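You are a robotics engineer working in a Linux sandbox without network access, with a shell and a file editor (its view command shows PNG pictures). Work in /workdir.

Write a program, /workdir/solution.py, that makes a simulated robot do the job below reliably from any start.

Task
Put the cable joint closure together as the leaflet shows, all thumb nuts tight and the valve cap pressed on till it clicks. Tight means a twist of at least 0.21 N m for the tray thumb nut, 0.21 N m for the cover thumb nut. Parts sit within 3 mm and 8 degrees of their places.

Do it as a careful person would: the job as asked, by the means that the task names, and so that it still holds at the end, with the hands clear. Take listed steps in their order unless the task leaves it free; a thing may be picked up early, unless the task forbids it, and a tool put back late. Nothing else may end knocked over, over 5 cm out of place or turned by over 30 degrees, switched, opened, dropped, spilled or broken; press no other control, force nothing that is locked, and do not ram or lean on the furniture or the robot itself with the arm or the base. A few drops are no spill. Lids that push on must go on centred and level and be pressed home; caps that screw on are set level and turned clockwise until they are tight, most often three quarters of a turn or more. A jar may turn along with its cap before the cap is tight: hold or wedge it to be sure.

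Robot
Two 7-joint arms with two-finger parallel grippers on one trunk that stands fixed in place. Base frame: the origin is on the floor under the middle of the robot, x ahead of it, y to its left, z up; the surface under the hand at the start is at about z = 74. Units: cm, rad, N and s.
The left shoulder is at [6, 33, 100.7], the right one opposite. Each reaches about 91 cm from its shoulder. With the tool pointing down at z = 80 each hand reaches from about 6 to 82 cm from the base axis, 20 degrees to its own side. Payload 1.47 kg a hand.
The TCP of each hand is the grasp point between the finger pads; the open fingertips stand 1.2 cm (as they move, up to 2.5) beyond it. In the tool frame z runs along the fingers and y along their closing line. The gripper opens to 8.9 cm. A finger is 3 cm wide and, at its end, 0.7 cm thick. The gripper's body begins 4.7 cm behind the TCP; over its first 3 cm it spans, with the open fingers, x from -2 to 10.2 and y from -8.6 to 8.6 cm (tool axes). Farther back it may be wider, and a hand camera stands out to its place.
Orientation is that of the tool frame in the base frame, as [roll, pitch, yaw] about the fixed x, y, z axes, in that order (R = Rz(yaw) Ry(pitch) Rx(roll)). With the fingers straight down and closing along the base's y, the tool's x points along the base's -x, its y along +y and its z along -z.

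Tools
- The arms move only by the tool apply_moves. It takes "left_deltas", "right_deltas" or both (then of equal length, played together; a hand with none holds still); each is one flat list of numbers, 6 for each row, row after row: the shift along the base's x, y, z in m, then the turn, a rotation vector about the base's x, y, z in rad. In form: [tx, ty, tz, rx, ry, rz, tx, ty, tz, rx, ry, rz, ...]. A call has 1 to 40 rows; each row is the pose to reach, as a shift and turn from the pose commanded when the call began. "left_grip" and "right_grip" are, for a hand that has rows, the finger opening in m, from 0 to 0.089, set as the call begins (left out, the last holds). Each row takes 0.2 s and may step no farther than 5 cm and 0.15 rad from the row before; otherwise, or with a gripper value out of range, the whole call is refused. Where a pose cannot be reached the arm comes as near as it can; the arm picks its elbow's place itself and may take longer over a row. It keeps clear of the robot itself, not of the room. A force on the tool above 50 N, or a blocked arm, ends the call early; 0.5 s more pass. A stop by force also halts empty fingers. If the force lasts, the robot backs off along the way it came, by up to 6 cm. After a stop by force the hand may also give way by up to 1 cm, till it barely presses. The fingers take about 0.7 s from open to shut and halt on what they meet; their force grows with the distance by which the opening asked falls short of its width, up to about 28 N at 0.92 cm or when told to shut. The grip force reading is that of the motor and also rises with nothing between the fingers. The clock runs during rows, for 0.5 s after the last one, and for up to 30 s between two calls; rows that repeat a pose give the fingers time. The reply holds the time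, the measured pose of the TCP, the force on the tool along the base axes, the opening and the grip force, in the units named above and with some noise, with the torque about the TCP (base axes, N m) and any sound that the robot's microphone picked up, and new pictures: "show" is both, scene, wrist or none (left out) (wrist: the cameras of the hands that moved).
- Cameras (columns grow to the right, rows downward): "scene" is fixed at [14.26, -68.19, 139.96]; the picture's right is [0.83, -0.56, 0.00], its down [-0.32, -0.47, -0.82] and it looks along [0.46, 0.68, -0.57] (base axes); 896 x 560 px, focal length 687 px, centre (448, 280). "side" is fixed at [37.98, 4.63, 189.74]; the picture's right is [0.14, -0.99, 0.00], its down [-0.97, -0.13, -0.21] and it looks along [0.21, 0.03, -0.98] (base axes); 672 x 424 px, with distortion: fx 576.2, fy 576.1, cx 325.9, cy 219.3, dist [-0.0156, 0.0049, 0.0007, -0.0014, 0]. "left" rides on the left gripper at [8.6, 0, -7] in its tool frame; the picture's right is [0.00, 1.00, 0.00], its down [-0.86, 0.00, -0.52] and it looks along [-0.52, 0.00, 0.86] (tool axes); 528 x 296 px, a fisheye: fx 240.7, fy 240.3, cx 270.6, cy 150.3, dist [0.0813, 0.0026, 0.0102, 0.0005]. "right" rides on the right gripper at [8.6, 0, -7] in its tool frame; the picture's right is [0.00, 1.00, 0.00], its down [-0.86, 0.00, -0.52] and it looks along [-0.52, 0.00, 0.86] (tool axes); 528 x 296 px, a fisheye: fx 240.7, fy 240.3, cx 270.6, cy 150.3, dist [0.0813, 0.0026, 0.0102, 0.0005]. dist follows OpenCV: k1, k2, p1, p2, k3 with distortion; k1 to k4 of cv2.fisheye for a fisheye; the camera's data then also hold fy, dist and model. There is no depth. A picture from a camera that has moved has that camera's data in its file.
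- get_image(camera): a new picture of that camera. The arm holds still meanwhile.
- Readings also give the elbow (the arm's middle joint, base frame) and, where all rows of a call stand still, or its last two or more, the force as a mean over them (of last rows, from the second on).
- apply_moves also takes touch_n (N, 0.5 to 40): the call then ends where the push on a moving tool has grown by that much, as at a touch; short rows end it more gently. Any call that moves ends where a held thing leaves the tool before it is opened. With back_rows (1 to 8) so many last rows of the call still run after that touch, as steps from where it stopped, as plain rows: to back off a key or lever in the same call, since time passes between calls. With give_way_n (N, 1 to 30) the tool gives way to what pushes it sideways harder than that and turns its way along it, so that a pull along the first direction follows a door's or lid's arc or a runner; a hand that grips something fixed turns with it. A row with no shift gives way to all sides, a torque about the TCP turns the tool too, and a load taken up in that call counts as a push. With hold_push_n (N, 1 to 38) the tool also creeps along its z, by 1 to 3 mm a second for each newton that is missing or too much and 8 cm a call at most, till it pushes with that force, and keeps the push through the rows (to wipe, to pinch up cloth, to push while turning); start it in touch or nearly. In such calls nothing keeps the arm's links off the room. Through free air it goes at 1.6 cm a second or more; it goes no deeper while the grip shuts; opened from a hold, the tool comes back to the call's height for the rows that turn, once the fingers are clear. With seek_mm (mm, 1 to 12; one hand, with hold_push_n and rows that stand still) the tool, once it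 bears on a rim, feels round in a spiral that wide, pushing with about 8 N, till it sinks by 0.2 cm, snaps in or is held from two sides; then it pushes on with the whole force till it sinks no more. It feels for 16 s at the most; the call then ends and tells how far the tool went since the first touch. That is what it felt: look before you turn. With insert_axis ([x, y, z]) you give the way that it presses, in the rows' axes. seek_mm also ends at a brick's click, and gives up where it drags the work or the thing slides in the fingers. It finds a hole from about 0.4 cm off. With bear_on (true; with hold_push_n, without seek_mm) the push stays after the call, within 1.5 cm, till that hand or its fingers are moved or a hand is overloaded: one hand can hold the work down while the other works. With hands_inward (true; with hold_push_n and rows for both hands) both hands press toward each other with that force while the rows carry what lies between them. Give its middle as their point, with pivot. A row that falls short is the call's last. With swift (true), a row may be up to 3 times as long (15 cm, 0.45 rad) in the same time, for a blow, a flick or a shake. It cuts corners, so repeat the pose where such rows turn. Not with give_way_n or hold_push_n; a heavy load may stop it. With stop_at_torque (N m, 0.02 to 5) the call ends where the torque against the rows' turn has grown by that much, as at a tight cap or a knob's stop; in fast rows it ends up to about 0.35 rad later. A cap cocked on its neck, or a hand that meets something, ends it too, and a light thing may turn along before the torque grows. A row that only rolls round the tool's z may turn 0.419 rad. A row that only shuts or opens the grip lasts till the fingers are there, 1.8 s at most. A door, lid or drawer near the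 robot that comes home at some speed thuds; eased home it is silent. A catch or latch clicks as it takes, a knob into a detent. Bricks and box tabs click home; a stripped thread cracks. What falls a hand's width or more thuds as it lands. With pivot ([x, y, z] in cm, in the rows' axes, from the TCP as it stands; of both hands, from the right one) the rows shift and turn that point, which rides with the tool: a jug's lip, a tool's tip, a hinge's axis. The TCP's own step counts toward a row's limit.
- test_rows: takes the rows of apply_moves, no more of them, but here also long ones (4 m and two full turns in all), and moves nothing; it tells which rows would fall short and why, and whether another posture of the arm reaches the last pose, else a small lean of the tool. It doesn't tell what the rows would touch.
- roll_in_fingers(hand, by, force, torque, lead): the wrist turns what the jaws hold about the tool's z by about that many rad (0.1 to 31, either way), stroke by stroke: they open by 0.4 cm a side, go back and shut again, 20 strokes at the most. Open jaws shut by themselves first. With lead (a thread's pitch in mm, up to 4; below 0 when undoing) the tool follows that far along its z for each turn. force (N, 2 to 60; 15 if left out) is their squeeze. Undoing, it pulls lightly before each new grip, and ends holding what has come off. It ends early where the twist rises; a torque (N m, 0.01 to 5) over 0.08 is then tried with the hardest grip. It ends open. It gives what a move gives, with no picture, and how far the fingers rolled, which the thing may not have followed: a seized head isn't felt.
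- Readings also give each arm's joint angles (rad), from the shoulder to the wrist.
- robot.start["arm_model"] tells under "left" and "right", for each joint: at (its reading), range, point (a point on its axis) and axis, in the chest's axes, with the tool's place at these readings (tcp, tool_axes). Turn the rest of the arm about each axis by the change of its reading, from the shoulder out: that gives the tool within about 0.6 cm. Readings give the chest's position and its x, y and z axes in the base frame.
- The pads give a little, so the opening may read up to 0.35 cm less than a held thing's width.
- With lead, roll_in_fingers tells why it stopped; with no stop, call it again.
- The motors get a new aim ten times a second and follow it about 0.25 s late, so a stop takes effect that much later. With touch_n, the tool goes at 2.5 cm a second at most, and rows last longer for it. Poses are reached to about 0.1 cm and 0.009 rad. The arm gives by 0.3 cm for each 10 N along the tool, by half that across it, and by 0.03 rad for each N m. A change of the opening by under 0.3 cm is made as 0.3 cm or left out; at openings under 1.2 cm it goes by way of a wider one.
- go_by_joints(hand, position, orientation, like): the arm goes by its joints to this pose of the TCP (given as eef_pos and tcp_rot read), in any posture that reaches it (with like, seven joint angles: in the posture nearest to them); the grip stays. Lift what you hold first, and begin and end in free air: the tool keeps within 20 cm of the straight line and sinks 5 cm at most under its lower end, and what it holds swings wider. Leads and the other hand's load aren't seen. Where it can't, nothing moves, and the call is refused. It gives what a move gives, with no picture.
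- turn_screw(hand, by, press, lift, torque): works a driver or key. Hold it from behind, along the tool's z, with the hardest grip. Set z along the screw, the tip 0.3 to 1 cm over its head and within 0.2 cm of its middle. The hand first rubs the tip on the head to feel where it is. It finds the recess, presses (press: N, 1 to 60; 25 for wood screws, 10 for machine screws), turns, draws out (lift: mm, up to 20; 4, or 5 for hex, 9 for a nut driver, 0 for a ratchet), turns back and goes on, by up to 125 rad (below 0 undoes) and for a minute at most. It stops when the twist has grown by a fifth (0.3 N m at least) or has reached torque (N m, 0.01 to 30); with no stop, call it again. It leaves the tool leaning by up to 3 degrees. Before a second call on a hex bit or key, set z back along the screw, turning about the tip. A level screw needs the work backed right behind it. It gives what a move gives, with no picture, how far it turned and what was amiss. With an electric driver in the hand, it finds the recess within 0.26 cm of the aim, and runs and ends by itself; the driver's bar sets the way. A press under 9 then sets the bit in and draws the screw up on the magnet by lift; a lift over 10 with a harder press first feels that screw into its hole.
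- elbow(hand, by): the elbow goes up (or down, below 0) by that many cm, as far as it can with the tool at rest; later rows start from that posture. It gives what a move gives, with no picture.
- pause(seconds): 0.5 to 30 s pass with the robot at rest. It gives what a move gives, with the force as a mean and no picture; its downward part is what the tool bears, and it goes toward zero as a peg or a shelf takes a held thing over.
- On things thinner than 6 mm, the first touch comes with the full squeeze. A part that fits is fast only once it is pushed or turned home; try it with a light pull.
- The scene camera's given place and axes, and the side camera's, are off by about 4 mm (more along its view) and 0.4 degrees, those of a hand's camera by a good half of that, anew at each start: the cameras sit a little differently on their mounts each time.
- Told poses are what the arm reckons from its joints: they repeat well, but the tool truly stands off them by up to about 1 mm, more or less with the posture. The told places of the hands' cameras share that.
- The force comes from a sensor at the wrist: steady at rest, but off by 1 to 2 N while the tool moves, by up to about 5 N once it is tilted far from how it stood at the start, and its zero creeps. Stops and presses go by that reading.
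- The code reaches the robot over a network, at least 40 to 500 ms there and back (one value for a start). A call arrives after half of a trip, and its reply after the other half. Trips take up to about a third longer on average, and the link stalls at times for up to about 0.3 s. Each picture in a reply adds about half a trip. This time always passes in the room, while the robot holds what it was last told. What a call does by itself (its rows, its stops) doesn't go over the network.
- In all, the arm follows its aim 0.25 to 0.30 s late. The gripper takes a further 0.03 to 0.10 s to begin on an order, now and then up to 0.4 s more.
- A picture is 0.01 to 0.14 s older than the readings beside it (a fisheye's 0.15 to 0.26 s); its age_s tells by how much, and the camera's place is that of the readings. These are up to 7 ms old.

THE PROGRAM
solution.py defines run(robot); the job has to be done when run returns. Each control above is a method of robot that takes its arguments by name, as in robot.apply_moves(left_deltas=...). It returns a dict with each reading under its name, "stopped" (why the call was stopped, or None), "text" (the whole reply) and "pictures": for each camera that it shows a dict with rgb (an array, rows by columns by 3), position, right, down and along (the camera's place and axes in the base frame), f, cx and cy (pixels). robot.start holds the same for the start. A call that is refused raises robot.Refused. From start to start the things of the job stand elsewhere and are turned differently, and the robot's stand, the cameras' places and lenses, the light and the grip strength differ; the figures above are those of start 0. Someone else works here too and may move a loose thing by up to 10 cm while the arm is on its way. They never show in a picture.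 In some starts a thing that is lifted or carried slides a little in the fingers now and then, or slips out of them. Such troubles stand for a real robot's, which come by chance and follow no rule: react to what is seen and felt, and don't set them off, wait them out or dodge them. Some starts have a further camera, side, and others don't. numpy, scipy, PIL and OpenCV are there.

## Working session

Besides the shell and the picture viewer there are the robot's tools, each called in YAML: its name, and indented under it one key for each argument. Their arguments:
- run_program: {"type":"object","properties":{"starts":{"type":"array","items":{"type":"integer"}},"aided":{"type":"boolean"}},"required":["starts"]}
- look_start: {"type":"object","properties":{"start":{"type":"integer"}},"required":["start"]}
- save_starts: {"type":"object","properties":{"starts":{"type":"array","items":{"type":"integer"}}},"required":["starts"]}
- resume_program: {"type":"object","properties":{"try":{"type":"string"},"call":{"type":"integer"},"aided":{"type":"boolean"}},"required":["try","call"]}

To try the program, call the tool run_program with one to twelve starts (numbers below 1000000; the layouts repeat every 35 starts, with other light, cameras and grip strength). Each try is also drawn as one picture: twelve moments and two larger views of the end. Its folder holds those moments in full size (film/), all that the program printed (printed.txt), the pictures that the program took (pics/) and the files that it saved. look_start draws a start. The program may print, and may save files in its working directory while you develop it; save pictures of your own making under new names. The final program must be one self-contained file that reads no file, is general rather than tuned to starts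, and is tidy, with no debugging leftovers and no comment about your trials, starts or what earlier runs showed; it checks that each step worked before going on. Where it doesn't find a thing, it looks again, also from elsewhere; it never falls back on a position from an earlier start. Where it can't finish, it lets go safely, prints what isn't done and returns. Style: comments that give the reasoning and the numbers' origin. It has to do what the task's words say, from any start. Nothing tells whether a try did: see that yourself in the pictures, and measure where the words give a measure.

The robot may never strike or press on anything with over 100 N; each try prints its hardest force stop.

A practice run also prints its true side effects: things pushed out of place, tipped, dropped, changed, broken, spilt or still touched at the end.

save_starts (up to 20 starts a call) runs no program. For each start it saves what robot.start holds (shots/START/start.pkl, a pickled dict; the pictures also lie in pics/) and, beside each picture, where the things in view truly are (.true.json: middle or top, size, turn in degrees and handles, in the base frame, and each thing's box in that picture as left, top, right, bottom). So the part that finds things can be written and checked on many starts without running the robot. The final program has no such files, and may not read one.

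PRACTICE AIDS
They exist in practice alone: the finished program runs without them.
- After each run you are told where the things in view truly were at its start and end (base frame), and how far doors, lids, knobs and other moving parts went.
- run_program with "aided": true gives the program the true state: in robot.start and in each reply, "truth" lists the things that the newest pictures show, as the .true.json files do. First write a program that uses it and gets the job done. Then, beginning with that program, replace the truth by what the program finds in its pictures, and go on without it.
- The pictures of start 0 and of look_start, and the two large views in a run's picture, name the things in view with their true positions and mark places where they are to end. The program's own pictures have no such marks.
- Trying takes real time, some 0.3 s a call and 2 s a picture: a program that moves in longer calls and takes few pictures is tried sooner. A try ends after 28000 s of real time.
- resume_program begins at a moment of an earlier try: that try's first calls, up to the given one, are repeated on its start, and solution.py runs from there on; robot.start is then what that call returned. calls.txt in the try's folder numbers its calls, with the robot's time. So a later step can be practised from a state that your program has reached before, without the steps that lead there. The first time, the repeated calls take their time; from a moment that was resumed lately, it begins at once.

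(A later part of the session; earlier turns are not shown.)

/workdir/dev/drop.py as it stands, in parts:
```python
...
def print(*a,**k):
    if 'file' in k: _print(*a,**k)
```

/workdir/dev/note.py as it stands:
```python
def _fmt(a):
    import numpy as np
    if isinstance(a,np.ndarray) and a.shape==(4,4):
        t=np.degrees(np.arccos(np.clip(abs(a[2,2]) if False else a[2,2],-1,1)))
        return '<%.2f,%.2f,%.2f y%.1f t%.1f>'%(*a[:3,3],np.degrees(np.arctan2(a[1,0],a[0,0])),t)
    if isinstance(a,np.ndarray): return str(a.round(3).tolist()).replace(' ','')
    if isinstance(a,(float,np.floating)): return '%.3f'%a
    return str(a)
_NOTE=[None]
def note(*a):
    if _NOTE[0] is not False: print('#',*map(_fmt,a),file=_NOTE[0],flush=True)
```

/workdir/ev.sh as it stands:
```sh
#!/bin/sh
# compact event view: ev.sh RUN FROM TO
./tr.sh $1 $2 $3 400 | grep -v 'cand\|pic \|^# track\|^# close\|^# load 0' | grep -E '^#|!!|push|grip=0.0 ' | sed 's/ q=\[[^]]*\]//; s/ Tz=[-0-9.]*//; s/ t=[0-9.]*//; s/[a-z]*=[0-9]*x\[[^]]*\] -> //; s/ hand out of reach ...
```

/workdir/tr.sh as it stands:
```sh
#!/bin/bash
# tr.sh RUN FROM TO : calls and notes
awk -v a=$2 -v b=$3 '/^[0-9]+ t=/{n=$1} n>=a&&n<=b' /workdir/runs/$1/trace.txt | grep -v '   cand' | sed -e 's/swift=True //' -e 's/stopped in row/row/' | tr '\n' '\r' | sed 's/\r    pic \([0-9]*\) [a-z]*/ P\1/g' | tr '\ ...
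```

View /tmp/o.png

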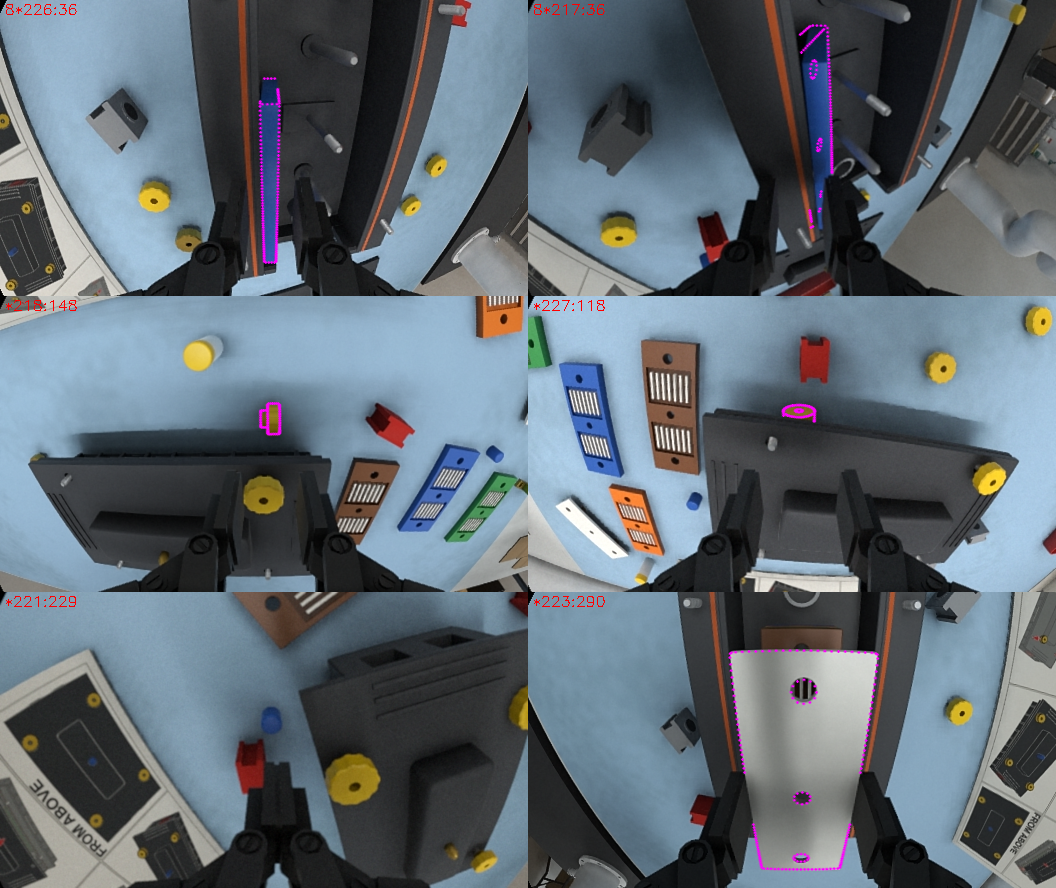

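```bash
cd /workdir && ./ev.sh 018_start223 262 330 140 | grep '^#' | head -24; echo; ./ev.sh 018_start221 238 272 150 | grep -v 'elbow\|SETBACK' | head -16; echo; grep -n 'stopped\|F=\[-\?[1-9][0-9]\.' runs/018_start218/trace.txt runs/018_start227/trace.txt | grep -v 'hold_push' | sed 's/ q=\[[^]]*\]//; s/runs.018_start//; s/.trace.txt:[0-9]*//' | cut -c1-230 | head -8
```

```text
# inhand tray lid -0.027 [-0.032,-0.014,0.017] 0.001 0.761 0.796 0.829
# touch tray lid [-0.02,0.087,1.41]
# push tray lid [0.03,0.027,1.39]
# seek tray lid [0.36,0.057,1.37]
# inhand tray lid -0.029 [-0.028,-0.011,0.015] -0.006 0.778 0.797 0.824
# touch tray lid [0.074,-0.001,1.344]
# push tray lid [0.054,0.039,1.344]
# seek tray lid [0.344,0.019,1.324]
# SETBACK tray lid it did not go in
# load -0.200
# inhand tray lid -0.031 [-0.047,-0.009,0.037] -0.012 0.724 0.763 0.836
# PLAN tray lid right True 0.700 <30.00,-2.00,74.03 y-123.9 t0.2> <29.99,-2.00,76.33 y56.1 t179.8> <54.40,1.94,81.51 y86.1 t179.8> 5.400 <54
# gripped [0.022,0.095,0.066]
# inhand tray lid 0.089 [0.109,-0.005,-0.03] -0.008 0.692 0.773 0.816
# touch tray lid [-0.008,0.041,1.281]
# push tray lid [0.052,0.081,1.271]
# seek tray lid [0.392,0.161,1.301]
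# inhand tray lid 0.057 [0.05,-0.004,-0.032] -0.013 0.717 0.728 0.836
# touch tray lid [0.033,-0.001,1.265]
# push tray lid [0.063,0.029,1.245]
# seek tray lid [0.333,0.099,1.255]
# SETBACK tray lid it did not go in
# load -0.300
# inhand tray lid -0.038 [-0.052,-0.002,-0.007] -0.017 0.630 0.674 0.850

# found again valve cap <71.91,-19.45,74.00 y-114.3 t0.0>
# PLAN valve cap right True 0.700 <71.91,-19.45,74.00 y-114.3 t0.0> <71.91,-19.45,76.85 y5.7 t180.0> <61.19,-9.00,85.81 y30.5 t179.9> 1.600 <61.18,-9.
246 touch_n=4 p=[71.91,-19.44,79.83] F=[-0.4,-0.1,1.1] w=2.99 g=0.2 !! row 4 : touch
# found again valve cap <71.91,-19.44,74.00 y-102.2 t0.0>
# PLAN valve cap right True 0.700 <71.91,-19.44,74.00 y-102.2 t0.0> <71.91,-19.44,76.85 y-27.2 t180.0> <61.19,-9.00,85.81 y-14.5 t179.9> 1.600 <61.18,
255 touch_n=4 p=[71.86,-19.44,79.77] F=[-0.2,-0.6,0.8] w=2.99 g=0.0 !! row 4 : touch
# found again valve cap <71.91,-19.40,74.00 y60.9 t0.0>
# PLAN valve cap right False 0.300 <71.91,-19.40,74.00 y60.9 t0.0> <72.78,-19.89,76.85 y-29.1 t180.0> <45.87,-13.50,76.85 y30.0 t180.0> 1.600 <45.00,-
262 touch_n=4 p=[72.78,-19.87,79.03] F=[-0.1,-0.2,0.7] w=2.2 g=0.1 !! row 4 : touch
# found again valve cap <71.99,-19.45,74.26 y-72.5 t1.5>
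# PLAN valve cap right False 0.300 <71.99,-19.45,74.26 y-72.5 t1.5> <72.87,-19.85,77.13 y-27.5 t178.5> <45.72,-13.28,76.85 y45.0 t180.0> 1.600 <45.00,
269 touch_n=4 p=[72.92,-19.88,78.99] F=[-0.3,-0.8,1.5] w=2.2 g=0.0 !! row 6 : touch

218:44 t=150.9 touch_n=4.0 left=7x[0.01,-0.02,-2.8,-0.0,-0.0,-0.0] -> p=[57.23,11.81,83.06] F=[0.5,-0.2,-1.3] Tz=-0.04 w=4.99 g=26.6 !! stopped in row 7 (left hand): touch
218:121 t=431.7 touch_n=4.0 left=5x[-0.0,0.01,-2.1,-0.0,0.0,0.0] -> p=[63.86,2.91,84.38] F=[-0.5,0.1,-0.7] Tz=0.01 w=2.81 g=27.0 !! stopped in row 4 (left hand): touch
218:150 t=541.2 touch_n=6 left=5x[-0.06,-0.0,-6.78,0.0,0.0,0.05] -> p=[66.54,2.42,82.97] F=[-0.3,0.2,0.4] Tz=0.02 w=2.95 g=0.0 !! stopped in row 3 (left hand): touch
218:157 t=570.0 touch_n=6 right=5x[-0.56,5.82,-3.4,0.0,0.0,-0.08] -> p=[66.66,-4.93,80.57] F=[-3.7,-0.2,0.5] Tz=-0.46 w=4.13 g=0.6 !! stopped in row 2 (right hand): touch
218:160 t=577.9 swift=True left=13x[22.59,-47.59,-13.55,-0.0,-0.0,-2.56] -> p=[66.51,2.27,85.07] F=[-1.5,-1.0,2.7] Tz=0.05 w=2.95 g=0.0 !! stops so far: 1, the hardest at 50 N / stopped in row 13 (left hand): the force on the tool
218:168 t=608.5 touch_n=6 left=5x[0.1,-0.12,-6.29,-0.0,0.01,-0.02] -> p=[66.43,2.25,85.04] F=[-0.2,0.0,-0.4] Tz=0.01 w=4.08 g=0.4 !! stops so far: 1, the hardest at 50 N / stopped in row 2 (left hand): touch
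218:176 t=636.3 touch_n=6 right=5x[0.04,-0.08,-6.81,-0.0,0.0,0.02] -> p=[66.44,2.15,85.1] F=[-1.0,-0.1,1.0] Tz=-0.01 w=3.31 g=0.5 !! stops so far: 1, the hardest at 50 N / stopped in row 2 (right hand): touch
218:185 t=668.5 touch_n=6 right=5x[-0.29,3.37,-5.9,0.0,-0.0,-0.07] -> p=[66.56,-1.77,83.32] F=[-2.3,0.6,0.1] Tz=-0.18 w=4.13 g=0.3 !! stops so far: 1, the hardest at 50 N / stopped in row 2 (right hand): touch
```

```bash
cd /workdir && ./tr.sh 018_start223 205 338 400 | grep -E '^# (track shell|touch|pressed|seated|seek|PLAN)|seek_mm' | sed 's/ q=\[[^]]*\]//; s/.*seek_mm.*!!/ !!/; s/ 0.000//' | cut -c1-175 | awk '!/PLAN/ || 1' | head -44
```

```text
# PLAN brown tray right True 0.700 <45.83,-19.68,74.00 y19.0 t0.0> <45.83,-19.68,76.38 y19.0 t180.0> <56.03,1.07,80.56 y90.0 t179.9> 5.400 <56.03,1.08,78.18 y90.0 t0.1>
# track shell 0.853 <56.03,1.07,74.00 y-89.9 t0.2> [0.006,-0.013,0.014]
# touch brown tray [0.022,-0.001,-0.03]
# pressed brown tray [0.071,0.035,-0.04] [-0.9,-1.9,4.8]
# track shell 0.885 <56.03,1.05,73.97 y-89.9 t0.2> [-0.007,-0.022,-0.026]
# seated brown tray 0.868 [0.091,0.056,-0.139] [-0.003,-0.0,0.002]
# PLAN tray lid right True 0.700 <72.50,-40.93,75.00 y37.5 t0.0> <72.50,-40.93,77.08 y37.5 t180.0> <56.01,1.03,81.25 y90.1 t179.8> 5.400 <56.02,1.04,79.17 y90.1 t0.2>
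# PLAN tray lid right True 0.700 <60.32,-16.16,74.00 y29.7 t0.0> <55.98,-18.63,76.32 y29.7 t180.0> <56.02,-3.97,81.48 y90.1 t179.8> 5.400 <56.02,1.04,79.17 y90.1 t0.2>
# PLAN tray lid right True 0.700 <54.45,-18.52,74.00 y-92.4 t0.0> <54.45,-18.52,76.32 y87.6 t180.0> <56.01,1.03,81.49 y90.1 t179.8> 5.400 <56.02,1.04,79.17 y-89.9 t0.2>
# PLAN tray lid right True 0.700 <54.62,-18.62,74.00 y-92.2 t0.0> <54.62,-18.62,76.32 y87.8 t180.0> <56.01,1.03,81.49 y90.1 t179.8> 5.400 <56.02,1.04,79.17 y-89.9 t0.2>
# track shell 0.710 <54.38,1.97,73.96 y-93.9 t0.2> [-1.648,0.924,-0.015]
# touch tray lid [-0.02,0.087,1.41]
 !! the right tool went since the first touch: [0.33, 0.02, -0.03]
# seek tray lid [0.36,0.057,1.37]
# track shell 0.669 <54.41,1.97,74.01 y-93.9 t0.2> [0.033,-0.006,0.056]
# touch tray lid [0.074,-0.001,1.344]
 !! the right tool went since the first touch: [0.31, -0.04, -0.01]
# seek tray lid [0.344,0.019,1.324]
# PLAN tray lid right True 0.700 <30.00,-2.00,74.03 y-123.9 t0.2> <29.99,-2.00,76.33 y56.1 t179.8> <54.40,1.94,81.51 y86.1 t179.8> 5.400 <54.40,1.95,79.21 y-93.9 t0.2>
# track shell 0.670 <54.37,2.04,73.99 y-93.9 t0.2> [-0.044,0.079,-0.019]
# touch tray lid [-0.008,0.041,1.281]
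 !! the right tool went since the first touch: [0.32, 0.06, -0.01]
# seek tray lid [0.392,0.161,1.301]
# track shell 0.685 <54.40,2.13,74.01 y-93.8 t0.2> [0.032,0.083,0.017]
# touch tray lid [0.033,-0.001,1.265]
 !! the right tool went since the first touch: [0.29, 0.07, -0.01]
# seek tray lid [0.333,0.099,1.255]
# PLAN tray lid right True 0.700 <30.00,-2.00,74.03 y-123.8 t0.2> <30.00,-2.00,76.33 y56.2 t179.8> <54.39,2.11,81.51 y86.2 t179.8> 5.400 <54.39,2.11,79.21 y-93.8 t0.2>
# track shell 0.683 <54.44,2.14,74.01 y-94.0 t0.3> [0.039,0.011,-0.004]
# touch tray lid [-0.016,0.009,1.299]
 !! the right tool went since the first touch: [0.28, 0.09, 0.0]
# seek tray lid [0.304,0.119,1.289]
# track shell 0.676 <54.41,2.11,74.00 y-93.9 t0.3> [-0.025,-0.026,-0.008]
# touch tray lid [0.068,0.035,1.277]
 !! the right tool went since the first touch: [0.26, 0.11, -0.02]
# seek tray lid [0.338,0.165,1.267]
# PLAN tray lid right True 0.700 <30.00,-2.00,74.03 y-123.9 t0.3> <29.99,-2.00,76.33 y56.1 t179.7> <54.40,2.09,81.49 y86.1 t179.7> 5.400 <54.40,2.09,79.20 y-93.9 t0.3>
# track shell 0.741 <54.51,3.80,74.01 y-93.9 t0.3> [0.095,1.691,0.015]
# touch tray lid [-0.014,0.02,1.319]
 !! the right tool went since the first touch: [0.07, 0.24, -1.4] / row 8 (right hand): it sank and bears again, or is held from two sides
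# seek tray lid [0.086,0.32,-0.061]
# pressed tray lid [0.126,0.395,-0.07] [-1.3,-2.9,5.5]
# track shell 0.785 <54.53,3.83,73.97 y-93.8 t0.2> [0.017,0.027,-0.039]
# seated tray lid 0.806 [-0.091,0.071,-0.183] [0.019,-0.003,-0.001]
```

```bash
cd /workdir && cat > moved.py <<'EOF'
# when did things move, by the aided truth
import sys,glob,pickle,numpy as np
for r in sys.argv[1:]:
    last={}; out=[]
    with open(glob.glob(f'/workdir/runs/{r}')[0]+'/log.pks','rb') as f:
        try:
            while True:
                e=pickle.load(f)
                for t in e['state'].get('truth',[]):
                    if t['name'] in('closure shell',) or 'leaflet' in t['name']:
                        c=np.array(t.get('centre',t.get('middle'))); n=t['name']
                        if n in last and np.hypot(*(c-last[n][0])[:2])>.45: out.append('%s %d-%d %s'%(n[-7:],last[n][1],e['call'],(c-last[n][0])[:2].round(1)))
                        last[n]=(c,e['call'])
        except EOFError: pass
    print(r,*out,sep=' | ')
EOF
python3 moved.py '018*223' '018*220' '018*218' '018*227'; ./tr.sh 018_start223 222 240 150 | grep -v 'cand\|pic ' | sed 's/ Tz.*//; s/swift=True//'
```

```text
018*223 | e shell 231-235 [-1.5  3.2]
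018*220 | e shell 82-87 [-2.6 -0.2]
018*218
018*227
222 t=761.6 right=3x[0.0,0.0,4.0,0.0,-0.0,-0.0] -> p=[72.36,-40.91,81.04] F=[-0.8,-1.1,-0.6]
# load 0.600
223 t=764.6 right=7x[-10.24,27.46,7.97,0.0,-0.0,0.57] -> p=[62.27,-13.63,89.01] F=[-0.6,-1.1,-0.6]
224 t=766.5 right=2x[0.0,0.0,0.0,0.18,-0.04,0.0] -> p=[62.17,-13.45,89.01] F=[-0.1,-1.5,-0.2]
# SETBACK DROP <62.24,-13.10,86.95 y70.2 t10.4>
225 t=767.9 right_grip=0.066 right=1x[0.0,0.0,0.0,-0.0,0.0,0.0] -> p=[62.18,-13.46,89.02] F=[-0.2,-1.4,0.2]
226 t=769.5 right_grip=0.0 right=1x[0.0,0.0,0.0,-0.0,0.0,0.0] -> p=[62.18,-13.46,89.01] F=[0.0,-1.3,0.1]
# SETBACK tray lid it slipped out of the fingers
227 t=773.4 right=15x[0.06,0.31,2.47,0.03,0.27,-2.98] -> p=[62.22,-13.1,91.43] F=[-0.2,-0.8,0.2]
228 t=776.4 right=11x[0.01,-0.01,0.02,0.0,0.0,2.1] -> p=[62.23,-13.12,91.46] F=[0.0,-1.0,-0.5]
229 t=779.7 right=12x[0.0,-0.01,0.01,0.0,0.0,2.1] -> p=[62.24,-13.1,91.46] F=[-0.6,-0.9,-0.4]
# close 0.833 <60.32,-16.16,74.00 y29.7 t0.0>
# found again tray lid <60.32,-16.16,74.00 y29.7 t0.0>
# PLAN tray lid 0.000 right True 0.700 <60.32,-16.16,74.00 y29.7 t0.0> <55.98,-18.63,76.32 y29.7 t180.0> <56.02,-3.97,81.48 y90.1 t179.8> 5.400 <56.02
230 t=788.7 right_grip=0.068 right=11x[-6.26,-5.5,-5.16,0.0,0.0,-1.92] -> p=[55.96,-18.65,86.32] F=[-0.4,-0.8,-0.1]
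# track tray lid 0.893 <60.32,-16.18,74.00 y29.6 t0.0> [-0.003,-0.018,0.0]
231 t=792.7 touch_n=6 right=5x[-0.0,-0.01,-6.8,-0.0,0.0,-0.0] -> p=[55.94,-18.65,79.47] F=[-0.2,-0.9,0.0]
# track tray lid 0.867 <60.33,-16.16,74.00 y29.5 t0.0> [0.014,0.02,0.0]
# track tray lid 0.928 <60.28,-16.19,73.93 y29.6 t0.0> [-0.048,-0.029,-0.066]
232 t=795.4 touch_n=4 right=8x[-0.03,-0.01,-3.25,-0.0,0.0,-0.0] -> p=[55.9,-18.68,76.25] F=[-0.4,-1.2,-0.3]
233 t=797.1 right_grip=0.0 right=1x[0.0,0.0,0.0,-0.0,0.0,-0.0] -> p=[55.9,-18.69,76.26] F=[-0.5,-1.1,-0.2]
# gripped 0.000 [-0.035,-0.033,0.008]
234 t=798.5 right=3x[0.0,0.0,4.0,-0.0,0.0,0.0] -> p=[55.96,-18.67,80.28] F=[-0.4,-1.0,-0.5]
# load 0.500
235 t=800.8 right=9x[0.08,21.71,8.74,-0.0,-0.0,1.05] -> p=[56.01,1.61,89.05] F=[0.0,-1.0,-0.2]
# SETBACK tray lid it slipped out of the fingers
236 t=804.1 right=11x[-12.01,-51.61,8.95,0.0,0.0,-1.5] -> p=[44.01,-50.06,98.05] F=[-0.1,-0.9,0.1]
237 t=807.5 left=13x[12.4,-43.34,-7.27,-0.0,-0.0,-2.58] -> p=[56.31,6.6,90.76] F=[-0.5,-0.1,-0.4]
238 t=810.7 left=12x[0.02,0.01,-0.01,-0.0,0.0,2.1] -> p=[56.37,6.63,90.79] F=[-0.5,0.0,-0.5]
239 t=814.0 left=12x[0.0,0.0,-0.02,0.0,-0.0,2.1] -> p=[56.36,6.59,90.7] F=[-0.5,-0.1,-0.6]
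# close 0.183 <56.43,7.05,80.55 y83.5 t9.1>
240 t=822.2 left_grip=0.089 left=11x[-17.69,-0.07,2.57,0.36,-0.35,-1.59] -> p=[38.71,6.55,93.33] F=[-0.3,0.0,-0.4]
```

```bash
cd /workdir; ls; wc -l src/*.py; cat build.py; ls runs | tail -20
```

```text
build.py
cands.py
cases
dev
dr.py
ev.sh
lay.py
mock.py
mont.py
moved.py
old
pics
plan.py
r2.sh
replan.py
resurvey.py
rough.py
runs
shots
show.py
showcase.py
slips.py
sm.py
solution.py
src
start0
survchk.py
tr.sh
v
   91 src/a_geo.py
  194 src/b_shape.py
  226 src/c_parts.py
  125 src/d_view.py
  303 src/e_find.py
  195 src/f_arm.py
  182 src/g_plan.py
  620 src/h_job.py
 1936 total
import glob,sys,re
src=''.join(open(f).read() for f in sorted(glob.glob('/workdir/src/*.py')))
if sys.argv[1:]==['final']:
    src=''.join(l for l in src.splitlines(True) if not l.lstrip().startswith('note('))
else:
    src+='\n'+''.join(open('/workdir/dev/'+f).read()+'\n' for f in ['note.py','spy.py']+sys.argv[1:])
compile(src,'solution.py','exec')
open('/workdir/solution.py','w').write(src)
015_start210
015_start211
015_start213
015_start222
016_start212
016_start214
016_start215
016_start216
017_start219
017_start220
017_start224
017_start225
018_start217
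018_start218
018_start220
018_start221
018_start223
018_start224
018_start226
018_start227
```

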